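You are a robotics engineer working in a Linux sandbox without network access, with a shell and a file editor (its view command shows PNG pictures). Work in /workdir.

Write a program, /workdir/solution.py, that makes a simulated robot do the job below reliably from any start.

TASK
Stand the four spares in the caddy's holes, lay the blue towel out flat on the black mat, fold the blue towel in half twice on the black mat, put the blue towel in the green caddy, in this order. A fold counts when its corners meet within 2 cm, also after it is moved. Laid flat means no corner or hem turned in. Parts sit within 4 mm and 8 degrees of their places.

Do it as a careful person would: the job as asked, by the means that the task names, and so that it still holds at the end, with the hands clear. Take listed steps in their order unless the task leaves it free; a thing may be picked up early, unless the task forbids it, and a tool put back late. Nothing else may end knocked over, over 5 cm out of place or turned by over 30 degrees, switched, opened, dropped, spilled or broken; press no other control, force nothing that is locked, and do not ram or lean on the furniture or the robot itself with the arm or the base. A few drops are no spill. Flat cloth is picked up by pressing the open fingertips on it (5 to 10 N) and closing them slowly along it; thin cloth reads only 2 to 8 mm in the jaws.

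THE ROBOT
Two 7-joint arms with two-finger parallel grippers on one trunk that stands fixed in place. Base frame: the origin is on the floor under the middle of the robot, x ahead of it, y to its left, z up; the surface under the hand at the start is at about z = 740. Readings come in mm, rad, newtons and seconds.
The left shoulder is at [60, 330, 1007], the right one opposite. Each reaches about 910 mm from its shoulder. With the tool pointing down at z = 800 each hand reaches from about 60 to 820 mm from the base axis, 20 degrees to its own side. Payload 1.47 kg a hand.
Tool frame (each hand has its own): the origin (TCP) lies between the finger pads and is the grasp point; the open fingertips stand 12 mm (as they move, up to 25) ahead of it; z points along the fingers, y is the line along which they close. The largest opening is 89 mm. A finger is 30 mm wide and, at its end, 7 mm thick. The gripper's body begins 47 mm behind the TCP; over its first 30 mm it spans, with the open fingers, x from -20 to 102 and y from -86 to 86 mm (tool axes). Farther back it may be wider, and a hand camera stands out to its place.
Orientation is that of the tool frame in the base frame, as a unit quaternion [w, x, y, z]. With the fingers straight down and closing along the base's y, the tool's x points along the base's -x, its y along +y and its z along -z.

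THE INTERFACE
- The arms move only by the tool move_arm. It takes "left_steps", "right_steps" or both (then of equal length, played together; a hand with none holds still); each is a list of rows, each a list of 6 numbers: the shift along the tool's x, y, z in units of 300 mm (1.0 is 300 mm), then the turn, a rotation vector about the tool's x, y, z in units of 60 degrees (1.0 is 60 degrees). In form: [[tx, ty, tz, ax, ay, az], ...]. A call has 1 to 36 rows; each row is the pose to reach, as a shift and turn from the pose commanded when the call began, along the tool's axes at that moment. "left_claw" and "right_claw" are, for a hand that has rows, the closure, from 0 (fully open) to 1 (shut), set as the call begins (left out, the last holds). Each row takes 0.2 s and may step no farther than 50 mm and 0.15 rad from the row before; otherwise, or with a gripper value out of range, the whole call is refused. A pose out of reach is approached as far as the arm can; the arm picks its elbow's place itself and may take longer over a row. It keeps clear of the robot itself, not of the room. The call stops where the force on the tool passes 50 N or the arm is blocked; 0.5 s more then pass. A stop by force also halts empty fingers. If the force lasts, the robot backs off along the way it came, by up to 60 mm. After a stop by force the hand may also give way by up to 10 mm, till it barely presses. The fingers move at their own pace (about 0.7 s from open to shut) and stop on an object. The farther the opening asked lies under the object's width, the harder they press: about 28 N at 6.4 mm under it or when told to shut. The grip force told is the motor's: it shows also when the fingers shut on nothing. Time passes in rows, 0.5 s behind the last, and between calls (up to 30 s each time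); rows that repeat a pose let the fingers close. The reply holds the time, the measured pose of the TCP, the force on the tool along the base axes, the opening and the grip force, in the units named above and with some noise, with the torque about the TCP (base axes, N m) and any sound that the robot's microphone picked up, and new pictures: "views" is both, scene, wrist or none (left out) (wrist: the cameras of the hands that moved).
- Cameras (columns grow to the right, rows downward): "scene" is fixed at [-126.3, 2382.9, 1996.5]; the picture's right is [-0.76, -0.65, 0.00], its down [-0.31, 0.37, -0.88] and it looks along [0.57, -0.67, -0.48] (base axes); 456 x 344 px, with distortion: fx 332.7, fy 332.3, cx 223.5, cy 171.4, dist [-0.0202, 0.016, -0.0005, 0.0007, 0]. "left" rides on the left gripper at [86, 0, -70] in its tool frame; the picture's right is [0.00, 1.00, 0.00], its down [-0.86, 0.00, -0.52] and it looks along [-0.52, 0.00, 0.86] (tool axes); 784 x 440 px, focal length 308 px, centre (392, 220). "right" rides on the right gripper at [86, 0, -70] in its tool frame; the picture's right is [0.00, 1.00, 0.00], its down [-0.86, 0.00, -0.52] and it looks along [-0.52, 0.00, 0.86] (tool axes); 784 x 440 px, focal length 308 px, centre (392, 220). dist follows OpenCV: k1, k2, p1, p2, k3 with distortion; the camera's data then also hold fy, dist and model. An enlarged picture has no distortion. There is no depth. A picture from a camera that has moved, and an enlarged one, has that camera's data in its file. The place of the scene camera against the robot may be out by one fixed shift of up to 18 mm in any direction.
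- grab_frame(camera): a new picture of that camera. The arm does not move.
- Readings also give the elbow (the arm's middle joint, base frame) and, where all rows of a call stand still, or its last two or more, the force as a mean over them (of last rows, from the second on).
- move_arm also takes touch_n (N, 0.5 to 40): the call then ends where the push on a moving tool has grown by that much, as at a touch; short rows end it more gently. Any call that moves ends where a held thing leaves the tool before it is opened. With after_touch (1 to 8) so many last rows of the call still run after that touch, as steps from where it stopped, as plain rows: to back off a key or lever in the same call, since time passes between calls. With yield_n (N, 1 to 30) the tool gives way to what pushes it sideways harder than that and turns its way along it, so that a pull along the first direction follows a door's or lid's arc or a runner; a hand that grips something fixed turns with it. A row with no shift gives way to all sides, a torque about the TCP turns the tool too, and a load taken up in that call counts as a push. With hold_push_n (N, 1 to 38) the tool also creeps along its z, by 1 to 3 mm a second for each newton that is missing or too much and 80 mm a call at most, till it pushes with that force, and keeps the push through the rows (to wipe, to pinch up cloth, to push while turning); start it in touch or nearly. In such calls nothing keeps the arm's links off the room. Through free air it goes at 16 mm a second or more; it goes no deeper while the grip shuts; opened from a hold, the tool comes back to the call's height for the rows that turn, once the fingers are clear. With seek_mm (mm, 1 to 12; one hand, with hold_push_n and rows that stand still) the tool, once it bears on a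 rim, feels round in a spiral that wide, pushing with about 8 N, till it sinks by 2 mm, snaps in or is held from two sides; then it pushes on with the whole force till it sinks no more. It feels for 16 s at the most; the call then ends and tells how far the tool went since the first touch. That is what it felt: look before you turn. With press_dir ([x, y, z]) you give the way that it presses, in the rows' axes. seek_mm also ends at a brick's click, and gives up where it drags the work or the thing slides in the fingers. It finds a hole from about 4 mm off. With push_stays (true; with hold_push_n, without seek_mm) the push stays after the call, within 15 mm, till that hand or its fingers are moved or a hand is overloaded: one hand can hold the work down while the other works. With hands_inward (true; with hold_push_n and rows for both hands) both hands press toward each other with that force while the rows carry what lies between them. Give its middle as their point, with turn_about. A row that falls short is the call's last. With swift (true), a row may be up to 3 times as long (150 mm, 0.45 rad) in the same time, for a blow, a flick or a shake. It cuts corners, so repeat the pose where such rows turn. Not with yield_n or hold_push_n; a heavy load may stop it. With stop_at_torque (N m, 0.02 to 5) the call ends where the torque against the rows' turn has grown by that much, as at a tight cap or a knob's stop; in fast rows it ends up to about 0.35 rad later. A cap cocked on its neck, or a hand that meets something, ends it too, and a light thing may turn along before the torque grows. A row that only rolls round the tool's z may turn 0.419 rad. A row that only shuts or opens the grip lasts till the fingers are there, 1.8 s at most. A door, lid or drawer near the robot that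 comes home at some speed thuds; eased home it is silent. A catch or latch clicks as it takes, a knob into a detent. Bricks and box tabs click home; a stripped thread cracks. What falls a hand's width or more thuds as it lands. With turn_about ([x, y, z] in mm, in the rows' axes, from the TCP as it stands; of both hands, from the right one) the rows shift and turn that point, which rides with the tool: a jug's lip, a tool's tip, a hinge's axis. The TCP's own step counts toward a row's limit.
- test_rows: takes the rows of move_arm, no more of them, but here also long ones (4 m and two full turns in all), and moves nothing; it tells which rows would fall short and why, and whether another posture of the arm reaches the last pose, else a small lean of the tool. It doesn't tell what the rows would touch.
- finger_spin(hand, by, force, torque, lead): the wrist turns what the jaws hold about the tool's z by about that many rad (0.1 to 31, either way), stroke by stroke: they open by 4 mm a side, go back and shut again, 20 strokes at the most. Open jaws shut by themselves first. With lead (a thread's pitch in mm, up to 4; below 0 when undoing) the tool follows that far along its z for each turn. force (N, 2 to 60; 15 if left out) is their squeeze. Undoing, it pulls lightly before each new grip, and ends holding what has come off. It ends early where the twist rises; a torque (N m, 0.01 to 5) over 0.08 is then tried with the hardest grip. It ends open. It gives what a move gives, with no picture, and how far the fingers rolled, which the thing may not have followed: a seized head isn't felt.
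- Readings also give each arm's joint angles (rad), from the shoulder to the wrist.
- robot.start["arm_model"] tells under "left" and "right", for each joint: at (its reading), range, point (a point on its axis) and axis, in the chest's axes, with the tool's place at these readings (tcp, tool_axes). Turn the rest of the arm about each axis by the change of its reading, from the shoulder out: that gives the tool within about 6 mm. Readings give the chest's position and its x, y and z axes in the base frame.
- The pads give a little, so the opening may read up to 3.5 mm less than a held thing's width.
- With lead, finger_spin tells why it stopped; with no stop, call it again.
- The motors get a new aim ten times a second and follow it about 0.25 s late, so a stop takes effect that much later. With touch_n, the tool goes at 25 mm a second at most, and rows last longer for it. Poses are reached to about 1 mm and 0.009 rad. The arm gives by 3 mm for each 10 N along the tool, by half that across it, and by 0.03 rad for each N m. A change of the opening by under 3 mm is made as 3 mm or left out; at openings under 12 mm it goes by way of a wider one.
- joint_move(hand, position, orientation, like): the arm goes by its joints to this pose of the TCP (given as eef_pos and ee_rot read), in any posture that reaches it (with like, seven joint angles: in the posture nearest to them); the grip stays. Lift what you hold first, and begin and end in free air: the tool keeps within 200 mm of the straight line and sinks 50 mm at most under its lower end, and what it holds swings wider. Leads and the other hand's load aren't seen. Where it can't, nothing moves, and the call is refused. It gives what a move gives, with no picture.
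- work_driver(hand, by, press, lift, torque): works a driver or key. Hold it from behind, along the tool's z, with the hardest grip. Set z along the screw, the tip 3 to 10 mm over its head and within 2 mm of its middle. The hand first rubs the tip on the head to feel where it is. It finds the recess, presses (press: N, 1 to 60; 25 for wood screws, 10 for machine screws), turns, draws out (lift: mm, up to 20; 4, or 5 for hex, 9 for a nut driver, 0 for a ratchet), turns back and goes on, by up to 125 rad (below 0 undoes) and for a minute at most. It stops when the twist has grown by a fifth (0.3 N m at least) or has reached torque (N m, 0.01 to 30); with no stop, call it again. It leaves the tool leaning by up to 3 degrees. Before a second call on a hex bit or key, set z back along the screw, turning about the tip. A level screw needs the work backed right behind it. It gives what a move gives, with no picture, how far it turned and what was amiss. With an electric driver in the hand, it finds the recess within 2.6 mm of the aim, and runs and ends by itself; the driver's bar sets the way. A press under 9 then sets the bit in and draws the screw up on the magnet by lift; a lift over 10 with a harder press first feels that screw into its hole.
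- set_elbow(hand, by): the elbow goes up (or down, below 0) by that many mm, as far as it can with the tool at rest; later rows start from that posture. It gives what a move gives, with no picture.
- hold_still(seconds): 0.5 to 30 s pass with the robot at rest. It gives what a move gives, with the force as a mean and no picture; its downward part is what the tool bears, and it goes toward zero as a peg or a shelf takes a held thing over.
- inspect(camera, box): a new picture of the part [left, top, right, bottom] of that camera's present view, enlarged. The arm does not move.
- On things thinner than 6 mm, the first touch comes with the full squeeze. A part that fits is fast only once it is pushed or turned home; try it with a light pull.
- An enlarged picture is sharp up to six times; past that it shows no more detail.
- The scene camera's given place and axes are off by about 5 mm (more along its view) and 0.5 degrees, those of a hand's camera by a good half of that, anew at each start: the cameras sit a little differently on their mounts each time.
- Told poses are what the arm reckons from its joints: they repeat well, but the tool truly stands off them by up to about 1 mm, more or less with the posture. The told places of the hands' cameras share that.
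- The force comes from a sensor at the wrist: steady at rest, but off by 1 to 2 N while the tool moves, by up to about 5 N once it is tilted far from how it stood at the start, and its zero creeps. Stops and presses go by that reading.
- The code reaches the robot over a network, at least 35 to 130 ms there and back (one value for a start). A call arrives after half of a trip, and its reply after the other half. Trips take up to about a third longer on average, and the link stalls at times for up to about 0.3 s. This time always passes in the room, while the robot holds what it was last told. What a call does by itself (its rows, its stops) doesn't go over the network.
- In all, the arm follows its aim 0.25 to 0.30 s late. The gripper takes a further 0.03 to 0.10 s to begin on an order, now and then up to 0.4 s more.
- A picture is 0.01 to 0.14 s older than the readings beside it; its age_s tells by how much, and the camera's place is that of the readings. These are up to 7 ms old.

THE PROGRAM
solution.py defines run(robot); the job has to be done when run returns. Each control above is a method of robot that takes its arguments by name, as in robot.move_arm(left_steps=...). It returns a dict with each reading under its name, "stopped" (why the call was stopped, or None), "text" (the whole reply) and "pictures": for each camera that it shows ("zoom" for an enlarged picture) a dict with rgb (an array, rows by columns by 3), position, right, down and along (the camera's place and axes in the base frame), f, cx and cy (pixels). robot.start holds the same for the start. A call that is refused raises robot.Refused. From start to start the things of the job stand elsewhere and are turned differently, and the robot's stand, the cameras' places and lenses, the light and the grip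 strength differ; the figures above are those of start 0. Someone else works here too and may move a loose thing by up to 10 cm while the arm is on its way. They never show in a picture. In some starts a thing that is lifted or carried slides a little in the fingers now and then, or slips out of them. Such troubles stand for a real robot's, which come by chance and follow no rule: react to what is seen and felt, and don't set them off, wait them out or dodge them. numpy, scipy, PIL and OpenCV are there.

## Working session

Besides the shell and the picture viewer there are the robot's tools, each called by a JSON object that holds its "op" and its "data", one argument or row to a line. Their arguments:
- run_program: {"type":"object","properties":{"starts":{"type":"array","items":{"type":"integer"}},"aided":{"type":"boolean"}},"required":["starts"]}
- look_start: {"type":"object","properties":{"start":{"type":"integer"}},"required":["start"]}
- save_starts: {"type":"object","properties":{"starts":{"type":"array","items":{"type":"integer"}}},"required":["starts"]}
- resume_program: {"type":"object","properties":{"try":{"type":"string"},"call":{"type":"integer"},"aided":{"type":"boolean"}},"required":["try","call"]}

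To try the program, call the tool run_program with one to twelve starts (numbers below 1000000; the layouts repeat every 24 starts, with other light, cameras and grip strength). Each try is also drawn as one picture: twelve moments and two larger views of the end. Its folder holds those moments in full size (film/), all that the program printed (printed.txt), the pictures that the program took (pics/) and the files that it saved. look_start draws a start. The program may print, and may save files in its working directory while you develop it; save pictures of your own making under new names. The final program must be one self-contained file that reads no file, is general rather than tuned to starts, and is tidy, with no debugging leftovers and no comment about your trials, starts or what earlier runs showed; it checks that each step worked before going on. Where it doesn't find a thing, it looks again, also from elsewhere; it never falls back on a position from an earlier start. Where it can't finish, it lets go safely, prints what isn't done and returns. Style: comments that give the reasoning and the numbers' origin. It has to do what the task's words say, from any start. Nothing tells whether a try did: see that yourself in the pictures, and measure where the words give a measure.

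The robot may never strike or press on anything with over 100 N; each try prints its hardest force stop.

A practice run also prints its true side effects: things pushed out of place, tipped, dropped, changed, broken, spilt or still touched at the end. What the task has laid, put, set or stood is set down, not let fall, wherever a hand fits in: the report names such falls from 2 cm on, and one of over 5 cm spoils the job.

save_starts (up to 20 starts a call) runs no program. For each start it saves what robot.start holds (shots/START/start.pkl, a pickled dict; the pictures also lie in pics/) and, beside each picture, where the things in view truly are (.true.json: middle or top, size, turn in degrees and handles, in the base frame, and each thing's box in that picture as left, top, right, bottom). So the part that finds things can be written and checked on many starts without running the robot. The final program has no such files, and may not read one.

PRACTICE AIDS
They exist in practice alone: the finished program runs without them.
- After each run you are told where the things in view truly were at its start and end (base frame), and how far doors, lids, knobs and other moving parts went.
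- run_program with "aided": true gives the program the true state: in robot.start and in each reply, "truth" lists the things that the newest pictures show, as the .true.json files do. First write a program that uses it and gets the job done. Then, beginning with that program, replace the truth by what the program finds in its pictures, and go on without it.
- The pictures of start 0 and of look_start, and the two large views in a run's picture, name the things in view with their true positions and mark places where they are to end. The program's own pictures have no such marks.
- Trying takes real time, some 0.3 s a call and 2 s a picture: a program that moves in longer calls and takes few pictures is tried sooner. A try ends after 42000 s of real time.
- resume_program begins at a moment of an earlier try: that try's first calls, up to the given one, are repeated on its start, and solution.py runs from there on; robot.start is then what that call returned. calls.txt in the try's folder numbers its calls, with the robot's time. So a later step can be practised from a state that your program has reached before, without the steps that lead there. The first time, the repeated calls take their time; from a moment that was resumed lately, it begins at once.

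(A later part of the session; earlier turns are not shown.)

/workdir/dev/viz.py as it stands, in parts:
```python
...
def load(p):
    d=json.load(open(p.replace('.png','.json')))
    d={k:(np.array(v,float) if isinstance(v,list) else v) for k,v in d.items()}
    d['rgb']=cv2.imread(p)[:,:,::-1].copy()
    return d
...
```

View /tmp/a.png

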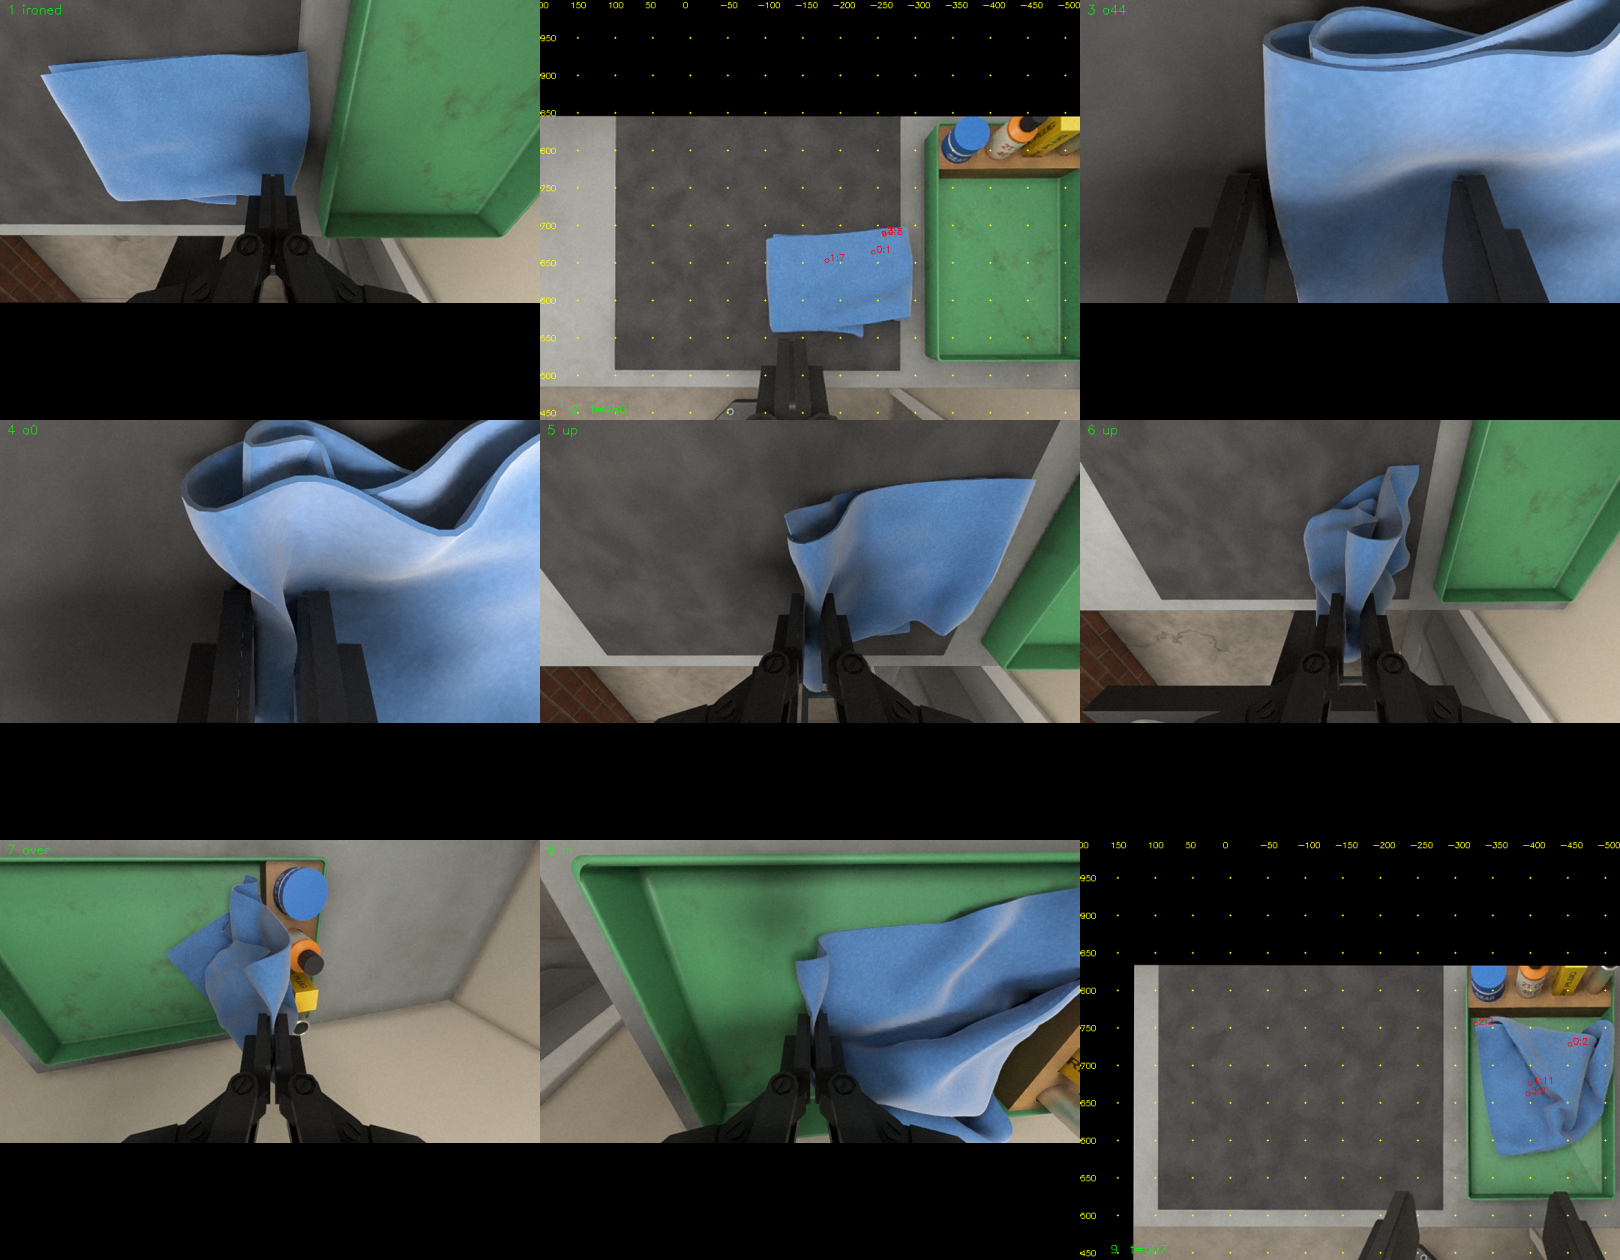

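```bash
cd /workdir; ls; cd dev; ls; cat mk.sh; cat lib0.py
```

```text
__pycache__
dev
pics
runs
shots
solution.py
start0
tab.py
both.sh
crop.py
e1.py
e10.py
e11.py
e12.py
e13.py
e14.py
e15.py
e16.py
e17.py
e18.py
e19.py
e2.py
e20.py
e21.py
e22.py
e23.py
e24.py
e25.py
e26.py
e27.py
e28.py
e29.py
e3.py
e30.py
e4.py
e5.py
e6.py
e7.py
e8.py
e9.py
k1.py
k2.py
k3.py
k4.py
k5.py
k6.py
k7.py
lib0.py
lib1.py
lib2.py
mk.sh
sh.py
sim.py
tp.py
viz.py
#!/bin/bash
cd /workdir/dev; cat "$@" > ../solution.py; python3 -m py_compile ../solution.py
import time
import numpy as np
import cv2
from scipy.spatial.transform import Rotation as Rot
np.set_printoptions(precision=1, suppress=True, linewidth=160)
UP = np.array([0., 0., 1.])

def unit(v):
    v = np.asarray(v, float); return v / np.linalg.norm(v)
def rotv(v): return Rot.from_rotvec(v).as_matrix()
def logr(R): return Rot.from_matrix(R).as_rotvec()
def rz(d): return rotv([0, 0, np.radians(d)])
def quat(R):
    x, y, z, w = Rot.from_matrix(R).as_quat(); return [float(w), float(x), float(y), float(z)]
def unquat(q): return Rot.from_quat([q[1], q[2], q[3], q[0]]).as_matrix()

def ori(heading=0., tilt=0., roll=0.):
    """fingers lean by tilt toward heading; roll 0: camera on the far (upper) side"""
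    return rz(heading) @ rotv([0, -np.radians(tilt), 0]) @ np.diag([1., -1, -1]) @ rz(roll)

class Kin:
    def __init__(s, model, chest):
        s.q0 = np.array(model['at']); s.lim = np.array(model['range'])
        s.pt = np.array(model['point']) + chest; s.ax = np.array([unit(a) for a in model['axis']])
        s.p0 = np.array(model['tcp']) + chest
        s.R0 = Rot.from_matrix(np.array(model['tool_axes']).T).as_matrix()
    def fk(s, q):
        Rs = Rot.from_rotvec(s.ax * (np.asarray(q) - s.q0)[:, None]).as_matrix()
        R = np.eye(3); t = np.zeros(3); pts = []; axs = []
        for i in range(7):
            pts.append(R @ s.pt[i] + t); axs.append(R @ s.ax[i])
            t = t + R @ (s.pt[i] - Rs[i] @ s.pt[i]); R = R @ Rs[i]
        return R @ s.p0 + t, R @ s.R0, np.array(pts), np.array(axs)
    def ik(s, p, R, q, it=100):
        q = np.array(q, float)
        for _ in range(it):
            P, Q, pts, axs = s.fk(q)
            e = np.r_[p - P, 200 * logr(R @ Q.T)]
            if np.linalg.norm(e) < 0.2: break
            J = np.vstack([np.cross(axs, P - pts).T, 200 * axs.T])
            d = J.T @ np.linalg.solve(J @ J.T + 100 * np.eye(6), e)
            q = np.clip(q + d * min(1, 0.3 / np.abs(d).max()), s.lim[:, 0] + .03, s.lim[:, 1] - .03)
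        return q, np.linalg.norm(e)

ARM={'left': {'at': [0.47717, -0.08604, 0.0384, 2.06123, 0.00349, 1.16658, -2.62759], 'range': [[-3.05433, 3.05433], [-2.02458, 2.05949], [-3.05433, 3.05433], [-0.05236, 3.15905], [-3.05433, 3.05433], [-1.65806, 3.10669], [-3.05433, 3.05433]], 'point': [[60.0, 330.0, 0.0], [60.0, 330.0, 0.0], [37.6, 341.6, 291.9], [83.2, 315.8, 296.4], [383.8, 145.7, 232.9], [383.8, 145.7, 232.9], [449.9, 108.4, 135.8]], 'axis': [[0.0, 0.0, -1.0], [0.4592, 0.8883, 0.0], [0.0763, -0.0394, -0.9963], [0.4928, 0.8701, 0.0033], [-0.8005, 0.4519, 0.3936], [0.4916, 0.8708, 0.0], [0.0002, -0.0002, 1.0]], 'slides': [False, False, False, False, False, False, False], 'tcp': [449.9, 108.4, -14.0], 'tool_axes': [[-1.0, 0.0, 0.0002], [0.0, 1.0, 0.0002], [-0.0002, 0.0002, -1.0]]}, 'right': {'at': [-1.53135, -0.50702, 1.34809, 1.95913, 0.51103, 1.33884, 2.79846], 'range': [[-3.05433, 3.05433], [-2.02458, 2.05949], [-3.05433, 3.05433], [-0.05236, 3.15905], [-3.05433, 3.05433], [-1.65806, 3.10669], [-3.05433, 3.05433]], 'point': [[60.0, -330.0, 0.0], [60.0, -330.0, 0.0], [54.4, -187.8, 256.1], [105.9, -195.9, 261.8], [447.2, -277.6, 248.2], [447.2, -277.6, 248.2], [518.7, -302.8, 151.1]], 'axis': [[0.0, 0.0, 1.0], [0.9992, 0.0395, 0.0], [-0.0192, 0.4852, 0.8742], [0.1871, 0.8606, -0.4736], [0.9163, -0.3267, -0.2318], [0.3364, 0.9417, 0.0024], [-0.001, 0.003, -1.0]], 'slides': [False, False, False, False, False, False, False], 'tcp': [518.5, -302.4, 1.3], 'tool_axes': [[-1.0, -0.0001, 0.001], [-0.0001, 1.0, 0.003], [-0.001, 0.003, -1.0]]}, 'chest': [0.1, -0.1, 1007.1]}
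class Bot:
    def __init__(s, robot):
        s.r = robot; s.last = robot.start; s.truth = {}; s.verbose = False
        s.note(robot.start)
        s.kin={h:Kin(ARM[h],np.array(ARM['chest'])) for h in ('left','right')}
    def safe_rows(s,path):
        q=s.q('right')
        for i,(p,R) in enumerate(path):
            q,e=s.kin['right'].ik(p,R,q)
            if s.kin['right'].fk(q)[2][3][1]<-385: return i
        return len(path)
    def note(s, rep):
        if 'left_eef_pos' in rep: s.last = rep
        for t in rep.get('truth', None) or []:
            s.truth[t['name'] + ('T' if 'top' in t else '')] = t
        return rep
    def pos(s, h): return np.array(s.last[h + '_eef_pos'], float)
    def rot(s, h): return unquat(s.last[h + '_ee_rot'])
    def q(s, h): return np.array(s.last[h + '_joint angles'])
    def force(s, h): return np.array(s.last[h + '_ft_force'])
    def opening(s, h): return s.last[h + '_opening']
    def play(s, paths, claws={}, **kw):
        n = len(next(iter(paths.values())))
        i = 0
        while i < n:
            a = {}; m = min(36, n - i)
            if 'right' in paths and s.safe_rows(paths['right'][i:i+m]) < m:
                e0=s.last['right_elbow']; t=s.last['clock']
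                r=s.note(s.r.set_elbow(hand='right',by=150)); print('  elbow',e0,'->',r['right_elbow'],'%.1f s'%(r['clock']-t))
                m = max(s.safe_rows(paths['right'][i:i+m]), min(2,m))
            for h, path in paths.items():
                p0, R0 = s.pos(h), s.rot(h)
                a[h + '_steps'] = [list(map(float, np.r_[R0.T @ (p - p0) / 300, logr(R0.T @ R) / np.radians(60)])) for p, R in path[i:i + m]]
                if h in claws: a[h + '_claw'] = float(claws[h])
            rep = s.note(s.r.move_arm(**a, **kw)); i += m
            if rep['stopped']: break
        return rep
    def go(s, step=35., turn=0.12, claws={}, hold=0, **kw):
        goals = {h: kw.pop(h) for h in ('left', 'right') if h in kw}
        goals = {h: (g if isinstance(g, list) else [g]) for h, g in goals.items()}
        cur = {h: (s.pos(h), s.rot(h)) for h in goals}
        paths = {h: [] for h in goals}
        for k in range(max(len(g) for g in goals.values())):
            nxt = {}
            for h, g in goals.items():
                p, R = g[min(k, len(g) - 1)]
                nxt[h] = (cur[h][0] if p is None else np.array(p, float), cur[h][1] if R is None else R)
            n = max(int(np.ceil(max(np.linalg.norm(nxt[h][0] - cur[h][0]) / step, np.linalg.norm(logr(cur[h][1].T @ nxt[h][1])) / turn, 1e-6))) for h in goals)
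            for h in goals:
                w = logr(cur[h][1].T @ nxt[h][1])
                paths[h] += [(cur[h][0] + (nxt[h][0] - cur[h][0]) * i / n, cur[h][1] @ rotv(w * i / n)) for i in range(1, n + 1)]
            cur = nxt
        for h in paths: paths[h] += [paths[h][-1]] * hold
        rep = s.play(paths, claws, **kw)
        for h in goals:
            e = s.pos(h) - cur[h][0]; a = np.degrees(np.linalg.norm(logr(s.rot(h).T @ cur[h][1])))
            if rep['stopped'] or np.linalg.norm(e)>5 or a>2 or s.verbose: print(f"t={rep['clock']:.1f} {h} at {s.pos(h)} err {e} {a:.1f}deg open {s.opening(h)} F {s.force(h)} q {np.round(s.q(h),2).tolist()} stop={str(rep['stopped'])[:90]}")
        return rep
    def jm(s, h, p, R, like=None):
        kw = {} if like is None else {'like': [float(x) for x in like]}
        rep = s.note(s.r.joint_move(hand=h, position=[float(x) for x in p], orientation=quat(R), **kw))
        print(f"t={rep['clock']:.1f} jm {h} at {s.pos(h)} q {s.q(h).tolist()} elbow {rep[h+'_elbow']} stop={rep['stopped']}")
        return rep
    def snap(s, cam):
        return s.note(s.r.grab_frame(camera=cam))['pictures'][cam]
    def zoom(s, cam, box):
        return s.note(s.r.inspect(camera=cam, box=[int(b) for b in box]))['pictures']['zoom']
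    def towel(s):
        t = s.truth.get('blue towel')
        print('   TOWEL', s.last['clock'], t and (np.array(t['own_corners']).astype(int).tolist(), t['top_z'], t['lies_open']))
        return t and np.array(t['own_corners'])
    def grip(s, h, c, n=4, **kw):
        rep = s.play({h: [(s.pos(h), s.rot(h))] * n}, {h: c}, **kw)
        print(f"t={rep['clock']:.1f} grip {h} {c} open {s.opening(h)} f {rep[h+'_grip_force']} F {s.force(h)} at {s.pos(h)} stop={rep['stopped']}")
        return rep

def claw(o): return float(np.clip(1-o/88.8,0,1))
def tip(o): return 12+55*np.cos(np.arcsin((o/2-8.9)/55))-42.04
def pinch(b,h,xy,R,o=40,push=6,steps=1,zt=743,views='none'):
    low=tip(o)*-R[2,2]+15*abs(R[2,0])
    c=np.array([*xy,zt],float); p=c-tip(o)*R[:,2]; p[2]=zt+low
    b.go(**{h:[(p+[0,0,70],R),(p+[0,0,14],R)]},claws={h:claw(o)},views=views)
    b.go(**{h:(p-[0,0,8],R)},step=5,touch_n=3)
    print('  touch at',b.pos(h)[2]-low,b.force(h))
    for k in range(1,steps+1):
        b.grip(h,claw(o*(1-k/steps)),n=2,hold_push_n=push,views=views if k==steps else 'none')
    return p

SIDE={'left':1,'right':-1}
def bearing(h,p): return np.degrees(np.arctan2(p[1]-330*SIDE[h],p[0]-60))
def rad(h,p,tilt,roll=0): return np.array(p,float),ori(bearing(h,p),tilt,roll)
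```

```bash
cd /workdir/dev; cat lib1.py lib2.py
```

```text
def proj(c,P):
    d=np.asarray(P,float)-np.array(c['position']); z=d@np.array(c['along'])
    return np.stack([c['cx']+c['f']*(d@np.array(c['right']))/z, c['cy']+c['f']*(d@np.array(c['down']))/z],-1)
X0,X1,Y0,Y1=440,1000,-520,200
def ortho(c,z=745):
    X,Y=np.meshgrid(np.arange(X1,X0,-1.),np.arange(Y1,Y0,-1.),indexing='ij')
    uv=(proj(c,np.stack([X,Y,np.full_like(X,z)],-1))-0.5).astype(np.float32)
    return cv2.remap(np.ascontiguousarray(c['rgb']),uv[...,0],uv[...,1],cv2.INTER_CUBIC)
def blue(im):
    f=cv2.GaussianBlur(im.astype(np.float32),(0,0),1.0)
    return ((f[...,2]-f[...,0])/(f[...,2]+f[...,0]+20)>0.09)&(f[...,2]>45)
def outline(im):
    m=cv2.morphologyEx(blue(im).astype(np.uint8),cv2.MORPH_OPEN,np.ones((3,3)))
    cs,_=cv2.findContours(m,cv2.RETR_EXTERNAL,cv2.CHAIN_APPROX_NONE)
    c=max(cs,key=cv2.contourArea)
    v=cv2.approxPolyDP(c,5,True)[:,0]
    return np.c_[X1-v[:,1],Y1-v[:,0]].astype(float),cv2.contourArea(c)
_n=[0]
def top(b,h,pic=None,name=''):
    c=pic or b.snap(h); im=ortho(c); v,area=outline(im); o=im[:,:,::-1].copy()
    for x in range(450,1000,50):
        cv2.putText(o,str(x),(0,X1-x+4),0,0.35,(0,255,255))
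        for y in range(-500,400,50): cv2.circle(o,(Y1-y,X1-x),1,(0,255,255),-1)
    for y in range(-500,400,50): cv2.putText(o,str(y),(Y1-y-10,10),0,0.35,(0,255,255))
    t=b.truth.get('blue towel')
    if t:
        for i,p in enumerate(t['own_corners']):
            q=(int(Y1-p[1]),int(X1-p[0])); cv2.circle(o,q,3,(0,0,255),1); cv2.putText(o,'%d:%d'%(i,p[2]-743),(q[0]+4,q[1]),0,0.4,(0,0,255))
    _n[0]+=1; cv2.putText(o,'%d %s t=%.0f'%(_n[0],name,b.last['clock']),(40,550),0,0.5,(0,255,0))
    cv2.imwrite('top%02d.png'%_n[0],o); b.towel()
    print('  outline',v.astype(int).tolist(),'side %.0f'%area**.5)
    return v
def scene(b,name=''):
    c=b.r.start['pictures'].get('scene') if False else None
    z=b.zoom('scene',[310,105,400,195]); o=z['rgb'][:,:,::-1].copy()
    t=b.truth.get('blue towel')
    if t:
        for i,p in enumerate(t['own_corners']):
            q=tuple(map(int,proj(z,p))); cv2.circle(o,q,3,(0,0,255),1); cv2.putText(o,'%d'%i,(q[0]+4,q[1]),0,0.4,(0,0,255))
    _n[0]+=1; cv2.putText(o,'%d %s t=%.0f'%(_n[0],name,b.last['clock']),(10,20),0,0.5,(0,255,0))
    cv2.imwrite('top%02d.png'%_n[0],o); b.towel()

OTHER={'left':'right','right':'left'}
def rays(c,uv):
    uv=np.asarray(uv,float)
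    r=np.array(c['along'])+((uv[...,0]-c['cx'])/c['f'])[...,None]*np.array(c['right'])+((uv[...,1]-c['cy'])/c['f'])[...,None]*np.array(c['down'])
    return r/np.linalg.norm(r,axis=-1,keepdims=True)
def meet(lines):
    A=np.zeros((3,3)); y=np.zeros(3)
    for o,r in lines:
        M=np.eye(3)-np.outer(r,r); A+=M; y+=M@o
    p=np.linalg.solve(A,y)
    return p,max(np.linalg.norm(np.cross(p-o,r)) for o,r in lines)
def lowest_ray(c,H,d,name=''):
    o=np.array(c['position']); m=cv2.morphologyEx(blue(c['rgb']).astype(np.uint8),cv2.MORPH_OPEN,np.ones((2,2)))
    v,u=np.nonzero(m); r=rays(c,np.c_[u,v]+.5); P=o+r*(((H-o)@d)/(r@d))[:,None]
    ok=(np.abs((P-H)@np.cross(UP,d))<130)&(r@d>0.2)
    m[v[~ok],u[~ok]]=0
    n,lab,st,_=cv2.connectedComponentsWithStats(m); k=1+st[1:,4].argmax()
    sel=lab[v,u]==k; z=np.where(sel,P[:,2],9e9); low=z<z.min()+2
    im=c['rgb'][:,:,::-1].copy(); cv2.circle(im,(int(u[low].mean()),int(v[low].mean())),5,(0,0,255),1)
    _n[0]+=1; cv2.putText(im,'%d %s'%(_n[0],name),(10,20),0,0.6,(0,255,0)); cv2.imwrite('top%02d.png'%_n[0],im)
    return (o,unit(r[low].mean(0))),P[low].mean(0)
def eye(c,R): return np.array(c,float)-R@np.array([86,0,-70.]),R
def take_lowest(b,h):
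    g=OTHER[h]; H=b.pos(g)+15*b.rot(g)[:,2]; th=bearing(h,H); d=rz(th)[:,0]; R=ori(th,85); side=-SIDE[h]*rz(th)[:,1]
    c=b.go(**{h:eye(H-250*d-[0,0,170],R)},claws={h:0},views='wrist')['pictures'][h]
    l1,t=lowest_ray(c,H,d,'v1'); print('  t1',t)
    t=l1[0]+(t-l1[0])*0.75
    p=t-190*d+55*side+[0,0,50]; R=ori(bearing(h,p),88)
    c=b.go(**{h:eye(p,R)},views='wrist')['pictures'][h]
    l2,t2=lowest_ray(c,H,d,'v2'); R=ori(th,95)
    t,e=meet([l1,l2]); print('  t2',t2,t,'%.1f'%e)
    c=b.go(**{h:(t-75*d+[0,0,10],R)},views='wrist')['pictures'][h]
    l3,t3=lowest_ray(c,H,d,'v3'); t,e=meet([l2,l3]); print('  t3',t,'%.1f'%e,meet([l1,l2,l3])); b.towel()
    c=b.go(**{h:(t+[0,0,10],R)},step=25,views='wrist')['pictures'][h]; lowest_ray(c,H,d,'in')
    c=b.grip(h,1,n=1,views='wrist')['pictures'][h]; lowest_ray(c,H,d,'shut')
    return H[2]-t[2]
def shake(b,hs,n=3,amp=110):
    b.play({h:[(b.pos(h)+[0,0,dz],b.rot(h)) for dz in [-amp,-amp,0,0]*n] for h in hs},swift=True)
def stretch(b,far,f=2.0):
    u=unit(b.pos('left')-b.pos('right')); D=np.linalg.norm(b.pos('left')-b.pos('right')); k=(far-D)/2
    b.go(left=(b.pos('left')+k*u,None),right=(b.pos('right')-k*u,None),step=5,touch_n=f)
    D=np.linalg.norm(b.pos('left')-b.pos('right')); print('  span %.0f'%D,b.opening('left'),b.opening('right')); return D
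def pinch2(b,h,xy,R,o=40,push=6,zt=743,views='none',steps=1):
    low=tip(o)*-R[2,2]+15*abs(R[2,0])
    c=np.array([*xy,zt],float); p=c-tip(o)*R[:,2]; p[2]=zt+low
    b.go(**{h:[(p+[0,0,45],R),(p+[0,0,8],R)]},claws={h:claw(o)},views=views)
    t=b.last['clock']
    for k in range(0,steps+1):
        r=b.play({h:[(b.pos(h),b.rot(h))]*2},{h:claw(o*(1-k/steps))},hold_push_n=push,views=views if k==steps else 'none')
        print('   k%d o %.1f f %.1f z %.1f F %s t %.1f'%(k,b.opening(h),r[h+'_grip_force'],b.pos(h)[2]-tip(max(b.opening(h),0)),b.force(h),r['clock']-t))
    return p
def close(b,h,xy,name='',w=60):
    c=b.last.get('pictures',{}).get(h) or b.cam[h]
    u,v=proj(c,[*xy,750]); z=b.zoom(h,[max(0,u-w*1.29),max(0,v-w),min(784,u+w*1.29),min(440,v+w)]); o=z['rgb'][:,:,::-1].copy()
    _n[0]+=1; cv2.putText(o,'%d %s'%(_n[0],name),(10,20),0,0.6,(0,255,0)); cv2.imwrite('top%02d.png'%_n[0],o)
def keep(c,name=''):
    o=c['rgb'][:,:,::-1].copy(); _n[0]+=1; cv2.putText(o,'%d %s'%(_n[0],name),(10,20),0,0.6,(0,255,0)); cv2.imwrite('top%02d.png'%_n[0],o)
def at(xy,R,o=0,z=743):
    """TCP place that puts the fingertips' lowest edge at height z over xy"""
    t=tip(o); e=R@np.array([-15*np.sign(R[2,0]) if abs(R[2,0])>0.05 else 0,0,t])
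    return np.array([xy[0],xy[1],z],float)-e
def look(b,h,xy,name):
    c=b.go(**{h:eye([xy[0]-50,xy[1],880],ori(bearing(h,xy),45))},claws={h:0},views='wrist')['pictures'][h]; keep(c,name); b.towel()
def pinchN(b,spots,o=44,push=9,zt=743):
    P={h:at(xy,R,o,zt) for h,(xy,R) in spots.items()}
    b.go(**{h:[(P[h]+[0,0,60],spots[h][1]),(P[h]+[0,0,8],spots[h][1])] for h in spots},claws={h:claw(o) for h in spots})
    for oo in (o,0):
        r=b.play({h:[(b.pos(h),b.rot(h))]*2 for h in spots},{h:claw(oo) for h in spots},hold_push_n=push,views='wrist' if oo==0 else 'none')
        print('  t=%.1f'%r['clock'],[(h,b.opening(h),b.pos(h).round(1).tolist(),b.force(h).tolist()) for h in spots],r['stopped'])
    return r
def edge_pinch(b,h,xy,inward,R,depth=38,gap=5,push=6,zt=743,steps=4):
    u=np.array([*inward,0.]); o=depth+gap; inner=np.array([*xy,0.])+u*depth
    p=at(inner-u*o/2,R,o,zt)
    b.go(**{h:[(p+[0,0,60],R),(p+[0,0,7],R)]},claws={h:claw(o)})
    b.go(**{h:(p-[0,0,6],R)},step=5,touch_n=3)
    os=np.r_[np.linspace(o,14,steps)[1:],0]
    for oo in os:
        q=inner-u*max(oo,4)/2; q[2]=b.pos(h)[2]
        r=b.play({h:[(q,R)]},{h:claw(oo)},hold_push_n=push,views='wrist')
        print('  t=%.1f'%r['clock'],b.opening(h),b.pos(h).round(1).tolist(),b.force(h).tolist(),r['stopped']); keep(r['pictures'][h],'o%.0f'%oo)
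    return r
def zoomkeep(b,h,name,box=(292,150,492,330)):
    keep(b.zoom(h,box),name)
def scrape(b,h,xy,inward,R0,sched,gap=6,push=5,zt=743):
    """sched: (opening, how far the outer pad is inside the edge, lean)"""
    u=np.array([*inward,0.]); e=np.array([*xy,zt],float); ax=np.cross(u,UP)
    def pose(o,d,lean):
        R=rotv(ax*np.radians(lean))@R0; y=R[:,1]*np.sign(R[:,1]@u)
        return e+u*d+[0,0,7*np.sin(np.radians(max(lean,0)))]+y*o/2-R[:,2]*tip(o),R
    o,d,lean=sched[0]; p,R=pose(o,d,lean); print(R[:,2])
    b.go(**{h:[(p+[0,0,60],R),(p+[0,0,7],R)]},claws={h:claw(o)})
    b.go(**{h:(p-[0,0,6],R)},step=5,touch_n=3)
    r=b.play({h:[(b.pos(h),R)]*2},hold_push_n=push); print(b.pos(h)-p,b.force(h))
    for o,d,lean in sched[1:]:
        q,R=pose(max(o,4),d,lean)
        r=b.play({h:[(q,R)]},{h:claw(o)},hold_push_n=push)
        print('  t=%.1f'%r['clock'],b.opening(h),b.pos(h)-q,b.force(h).tolist(),r['stopped']); zoomkeep(b,h,'o%.0f'%o); b.towel()
    return r
```

```bash
cd /workdir/dev; for f in e3 e15 e16 e18 e20 e23 e29 e30; do echo "#### $f"; cat $f.py; done; cat tp.py sh.py both.sh; ls ../runs
```

```text
#### e3
def claw(o): return float(np.clip(1-o/88.8,0,1))
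def spares(b):
    HOLE={'grease pot':(794.5,-341),'oil phial':(794.5,-391),'plug carton':(794.5,-433.5),'tube spanner':(794.5,-473.5)}
    for name,w,zc,hp,hh in [('tube spanner',22,803,0,-20),('grease pot',40,791,30,0),('plug carton',24,808,10,0),('oil phial',32,803,10,0)]:
        t=b.truth[name]; c=np.array([*t['centre'][:2],zc],float)
        if name=='plug carton': hp=t['yaw']+90
        R=ori(hp,25); p=c-14*R[:,2]
        b.go(right=(p+[0,0,70],R),claws={'right':claw(w+20)})
        b.go(right=(p,R),step=20,hold=1)
        b.grip('right',claw(w-3),n=2)
        off=b.rot('right').T@(c-b.pos('right')); off[1]=0
        R2=ori(hh,25); c2=np.array([*HOLE[name],zc+29+6.]); p2=c2-R2@off
        b.go(right=[(p+[0,0,95],R),(p2+[-35,20,50],R2)],views='wrist')
        b.go(right=[(p2+[0,0,20],R2),(p2,R2)],views='wrist')
        b.go(right=(p2,R2),hold=1)
        r=b.go(right=(p2-[0,0,33],R2),step=4,touch_n=3)
        if r['stopped'] and b.pos('right')[2]>p2[2]-25:
            r=b.play({'right':[(b.pos('right'),b.rot('right'))]*4},hold_push_n=6,seek_mm=4,press_dir=list(map(float,b.rot('right').T@-UP)),views='wrist')
            print(r['text'][:400],b.pos('right')-p2,r['clock'])
        b.grip('right',claw(w+6),n=2)
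        b.go(right=(p2+[0,0,40],R2),views='wrist')
        b.go(right=(p2+[-60,60,70],R2))
def run(robot):
    b=Bot(robot)
    t0=time.time()
    b.jm('right',(520,-250,1050),ori(0,31),[0.0,-0.2,0.2,2.2,-0.2,0.5,0.4])
    b.jm('left',(520,200,1050),ori(0,31),[0.3,-0.2,0,2.2,-0.3,0.5,0.6])
    spares(b)
    b.go(right=((600,-200,1000),ori(0,31)),claws={'right':0},views='wrist')
    print('real',time.time()-t0)
#### e15
def run(robot):
    b=Bot(robot); t0=time.time()
    b.go(left=[rad('left',(640,40,1300),60),rad('left',(670,-100,1370),80)])
    b.jm('right',*rad('right',(530,-260,1100),45),[0.15,-0.3,0,2.4,0,0.4,0])
    b.verbose=True
    L=take_lowest(b,'right'); print('L',L,time.time()-t0)
    b.verbose=False
    if b.opening('right')<0.8: return
    b.go(left=[rad('left',(680,60,1300),65),rad('left',(700,170,1150),40,30),rad('left',(740,195,1020),28,50)],
         right=[rad('right',(680,-130,1050),75),rad('right',(700,-145,1060),45,-30),rad('right',(740,-145,1020),28,-50)])
    D=stretch(b,430); scene(b,'taut')
    yl,yr=b.pos('left')[1]-4,b.pos('right')[1]+4
    b.go(left=[rad('left',(750,yl,965),28,50),rad('left',(650,yl,900),22,50),rad('left',(520,yl,785),15,50)],right=[rad('right',(750,yr,965),28,-50),rad('right',(650,yr,900),22,-50),rad('right',(520,yr,785),15,-50)],step=48)
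    b.grip('right',0.5,n=1)
    r=b.go(right=[(b.pos('right')+[0,-20,60],None),((540,-80,1070),ori(0,31))],claws={'right':0},views='wrist')
    top(b,'right',r['pictures']['right'])
    print('real',time.time()-t0)
#### e16
def run(robot):
    b=Bot(robot); t0=time.time()
    p=pinch(b,'right',(648.5,-20),ori(-14,0),o=44,push=9,views='wrist')
    b.go(right=(p+[0,0,40],None)); print(b.opening('right'))
    if b.opening('right')<0.8: return
    b.go(left=[rad('left',(580,190,900),20,50),rad('left',(740,60,1130),35,50)],right=[((650,-60,900),ori(10,15)),rad('right',(740,-210,1130),35,-20)])
    b.towel(); scene(b,'up')
    shake(b,['left','right'],2); 
    D=stretch(b,345); scene(b,'taut')
    yl,yr=b.pos('left')[1]-4,b.pos('right')[1]+4
    b.go(left=rad('left',(790,yl,1015),35,50),right=rad('right',(790,yr,1015),35,-20),hold=3)
    b.go(left=[rad('left',(690,yl,950),28,50),rad('left',(555,yl,778),20,50)],right=[rad('right',(690,yr,950),28,-20),rad('right',(555,yr,778),20,-20)],step=48,views='wrist')
    b.play({h:[(b.pos(h),b.rot(h))] for h in ('left','right')},{'left':0.6,'right':0.6})
    r=b.go(left=[(b.pos('left')+[-20,10,60],None),((520,230,1050),ori(0,31))],right=[(b.pos('right')+[-20,-10,60],None),((550,-80,1070),ori(0,31))],claws={'right':0.6},views='wrist')
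    top(b,'right',r['pictures']['right'])
    print('real',time.time()-t0)
#### e18
def run(robot):
    b=Bot(robot); t0=time.time()
    def look(h,xy,name):
        c=b.go(**{h:eye([xy[0]-50,xy[1],880],ori(0,45))},claws={h:0},views='wrist')['pictures'][h]; keep(c,name); b.towel()
    b.go(right=((550,-230,950),ori(0,31)))
    look('left',(776,78),'c1'); look('left',(556,72),'c0'); look('right',(546,-254),'c3')
    b.note(robot.hold_still(seconds=20)); b.snap('right'); b.towel(); print('real',time.time()-t0)
    # plain press on c3
    R=ori(45,0); p=np.array([553,-250,743+24.])
    b.go(right=(p+[0,0,40],R),claws={'right':1}); b.go(right=(p+[0,0,8],R)); b.go(right=(p-[0,0,6],R),step=5,touch_n=5)
    b.note(robot.hold_still(seconds=1)); b.go(right=(p+[0,0,60],R)); look('right',(546,-254),'c3 pressed')
    # floating stroke on c0
    R=ori(-45,0); a=np.array([595,35,743+24+3.5]); e=np.array([530,100,743+24+3.5])
    b.go(left=(a+[0,0,40],R),claws={'left':1}); b.go(left=(a,R),hold=1); b.go(left=[(e,R),(e+[0,0,50],R)],step=12); look('left',(556,72),'c0 stroked')
    print('real',time.time()-t0)
#### e20
def run(robot):
    b=Bot(robot); t0=time.time()
    b.jm('left',(520,200,1050),ori(0,31),[0.3,-0.2,0,2.2,-0.3,0.5,0.6])
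    RL,RR=ori(0,0,90),ori(0,0,-90)
    b.go(left=((640,100,900),RL),right=((640,-237,900),RR))
    r=pinchN(b,{'left':((668,64),RL),'right':((669,-238),RR)}); keep(r['pictures']['left'],'L'); 
    r=b.go(left=((700,62,925),ori(0,10,90)),right=((700,-236,925),ori(0,10,-90)),hold=2,views='wrist'); keep(r['pictures']['left'],'up'); print(b.opening('left'),b.opening('right'))
    scene(b,'up')
    D=stretch(b,315,1.5)
    yl,yr=b.pos('left')[1]-2,b.pos('right')[1]+2
    path=[(760,910,20),(720,872,20),(650,835,22),(590,782,25)]
    b.go(left=[((x,yl,z),ori(0,t,90)) for x,z,t in path],right=[((x,yr,z),ori(0,t,-90)) for x,z,t in path],step=30)
    b.towel()
    b.play({h:[(b.pos(h),b.rot(h))] for h in ('left','right')},{'left':0.6,'right':0.6})
    r=b.go(left=[(b.pos('left')+[-20,0,60],None),((520,230,1050),ori(0,31))],right=[(b.pos('right')+[-20,0,60],None),((550,-80,1070),ori(0,31))],views='wrist')
    top(b,'right',r['pictures']['right'])
    look(b,'left',(640,90),'left end')
    print('real',time.time()-t0)
#### e23
def run(robot):
    b=Bot(robot); t0=time.time()
    b.go(left=((520,330,1100),ori(0,31)))
    R=ori(0,0)
    scrape(b,'right',(650,-263),(0,1),R,[(86,-6,4),(64,8,4),(44,20,4),(24,30,5),(0,40,6)])
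    r=b.go(right=((650,-215,830),R),hold=2,views='wrist'); keep(r['pictures']['right'],'up'); print(b.opening('right')); b.towel()
    r=b.go(right=((650,-120,900),R),hold=2,views='wrist'); keep(r['pictures']['right'],'up'); print(b.opening('right')); b.towel()
    print('real',time.time()-t0)
#### e29
def run(robot):
    b=Bot(robot); t0=time.time()
    R=ori(0,0)
    r=b.go(right=[((640,-100,1000),R),((630,-150,1085),R),((630,-225,1085),R)],views='wrist',hold=3); keep(r['pictures']['right'],'hang'); scene(b,'hang')
    r=b.go(right=[((630,-190,1050),R),((630,-30,895),R)],step=25,views='wrist',hold=1); keep(r['pictures']['right'],'half'); c=b.towel()
    ye=c[0][1]; xe=c[0][0]
    r=b.go(right=[((630,-60,885),R),((630,-110,840),R),((630,ye+52,780),R)],step=20,views='wrist',hold=1); keep(r['pictures']['right'],'down'); b.towel()
    r=b.grip('right',claw(80),n=1,views='wrist'); keep(r['pictures']['right'],'open'); b.towel()
    r=b.go(right=[(b.pos('right')+[0,0,60],R),((550,-130,1000),ori(0,31))],views='wrist')
    top(b,'right',r['pictures']['right'])
    print('real',time.time()-t0)
#### e30
def run(robot):
    b=Bot(robot); t0=time.time()
    R=ori(0,0)
    a=at([622,-140],R,z=755); e=at([622,-262],R,z=755)
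    b.go(right=[(a+[0,0,50],R),(a,R)],claws={'right':1},hold=1)
    r=b.go(right=[(e,R),(e+[0,0,60],R)],step=15,views='wrist'); keep(r['pictures']['right'],'ironed'); b.towel()
    r=b.go(right=[((550,-130,1000),ori(0,31))],views='wrist'); top(b,'right',r['pictures']['right'])
    scrape(b,'right',(626,-67),(0,-1),R,[(86,-6,6),(44,20,6),(0,40,8)])
    r=b.go(right=((626,-125,830),R),hold=1,views='wrist'); keep(r['pictures']['right'],'up'); print(b.opening('right')); b.towel()
    r=b.go(right=((626,-190,930),R),hold=2,views='wrist'); keep(r['pictures']['right'],'up'); print(b.opening('right')); b.towel()
    R2=ori(0,15,-90)
    r=b.go(right=[((650,-250,950),ori(0,5,-45)),((735,-405,945),R2),((735,-405,905),R2)],hold=2,views='wrist'); keep(r['pictures']['right'],'over'); b.towel()
    r=b.go(right=[((705,-405,880),R2),((650,-405,840),R2),((600,-405,782),ori(0,5,-90))],step=20,hold=1,views='wrist'); keep(r['pictures']['right'],'in'); b.towel()
    b.grip('right',claw(60),n=1)
    r=b.go(right=[(b.pos('right')+[0,0,70],None),((540,-330,1000),ori(0,31))],views='wrist')
    top(b,'right',r['pictures']['right'])
    print('real',time.time()-t0)
import sys,glob,cv2,numpy as np
d=glob.glob(f'/workdir/runs/{sys.argv[1]}*')[0]
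cols=int(sys.argv[2]) if len(sys.argv)>2 else 3
H=int(sys.argv[3]) if len(sys.argv)>3 else 420
ps=sorted(glob.glob(d+'/top*.png'))
if len(sys.argv)>4: ps=ps[int(sys.argv[4]):int(sys.argv[5])]
W=int(H*720/560); ims=[]
for p in ps:
    im=cv2.imread(p); k=min(W/im.shape[1],H/im.shape[0]); im=cv2.resize(im,None,fx=k,fy=k,interpolation=cv2.INTER_AREA)
    o=np.zeros((H,W,3),np.uint8); o[:min(H,im.shape[0]),:min(W,im.shape[1])]=im[:H,:W]; ims.append(o)
while len(ims)%cols: ims.append(ims[0]*0)
cv2.imwrite('/tmp/a.png',np.vstack([np.hstack(ims[i:i+cols]) for i in range(0,len(ims),cols)])); print(len(ps))
import sys
from viz import *
run=sys.argv[1]
d=[x for x in glob.glob(f'/workdir/runs/{run}*')]
cols=int(sys.argv[2]) if len(sys.argv)>2 else 3
scale=float(sys.argv[3]) if len(sys.argv)>3 else 0.65
lo=int(sys.argv[4]) if len(sys.argv)>4 else 1
hi=int(sys.argv[5]) if len(sys.argv)>5 else 9999
ps=[p for p in sorted(glob.glob(d[0]+'/pics/*.png')) if 'scene' not in p and 'zoom' not in p and lo<=int(os.path.basename(p).split('_')[0])<=hi]
print(len(ps),[os.path.basename(p) for p in ps])
sheet(ps,'/tmp/a.png',cols,scale)
#!/bin/bash
cd /workdir/dev; python3 sh.py $1 ${2:-3} ${3:-0.68} ${4:-1} >/dev/null; cp /tmp/a.png /tmp/b.png; python3 tp.py $1 3 420; python3 -c "
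import cv2,numpy as np
a=cv2.imread('/tmp/a.png');b=cv2.imread('/tmp/b.png');w=min(a.shape[1],b.shape[1]);cv2.imwrite('/tmp/a.png',np.vstack([a[:,:w],b[:,:w]]))"; date
002_start1
004_start0
005_start0
006_start0
007_start0
008_start0
009_start0
010_start0
011_start0
012_start0
013_start0
014_start0
015_start0
016_start0
017_start0
018_start0
019_start0
020_start0
021_start0
022_start0
023_start0
024_start0
025_start0
026_start0
027_start0
028_start0
029_start0
030_start0
031_start0
032_start0
033_start0
034_start0
035_start0
036_start0
037_start0
038_start0
```

View /workdir/start0/pics/000_scene.png

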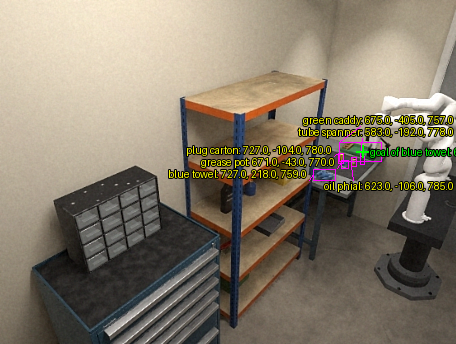

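```bash
cd /workdir/dev; python3 tp.py 037 3 420; tail -30 ../runs/037_start0/printed.txt | cut -c1-220; tail -22 ../runs/037_start0/calls.txt | cut -c1-150; python3 -c "
import json,glob
f=sorted(glob.glob('/workdir/runs/037_start0/pics/*.true.json'))
print(f[-1:] )
if f: print([t for t in json.load(open(f[-1])) if 'towel' in str(t.get('name'))])
"
```

```text
6
   TOWEL 462.1 ([[670, -208, 757], [652, -186, 781], [669, -260, 1058], [672, -256, 1060]], 1089.0, 0.1)
   TOWEL 465.2 ([[665, -242, 745], [652, -181, 753], [670, -65, 868], [673, -61, 870]], 899.0, 0.29)
   TOWEL 468.2 ([[665, -243, 744], [653, -182, 749], [668, -226, 755], [671, -221, 757]], 786.0, 0.26)
t=469.6 grip right 0.09909909909909909 open 80.3 f 0.1 F [-0.2  0.  -0.4] at [ 629.5 -190.1  780.6] stop=None
   TOWEL 469.6 ([[665, -243, 744], [653, -181, 750], [676, -237, 744], [673, -231, 745]], 777.0, 0.26)
   TOWEL 471.9 ([[665, -243, 744], [653, -181, 750], [676, -237, 744], [673, -231, 745]], 777.0, 0.26)
  outline [[674, -239], [697, -208], [692, -83], [685, -65], [564, -70], [551, -230], [656, -245]] side 152
real 54.93109369277954
203 440.4 s move_arm
204 443.4 s move_arm
205 446.3 s move_arm
206 449.3 s move_arm
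207 450.6 s move_arm
208 451.5 s move_arm
209 452.3 s move_arm
210 452.4 s inspect
211 453.7 s move_arm
212 453.7 s inspect
213 454.5 s move_arm
214 454.6 s inspect
215 455.9 s move_arm
216 455.9 s inspect
217 457.3 s move_arm
218 459.1 s move_arm
219 462.1 s move_arm
220 462.2 s inspect
221 465.2 s move_arm
222 468.2 s move_arm
223 469.6 s move_arm
224 471.9 s move_arm
[]
```

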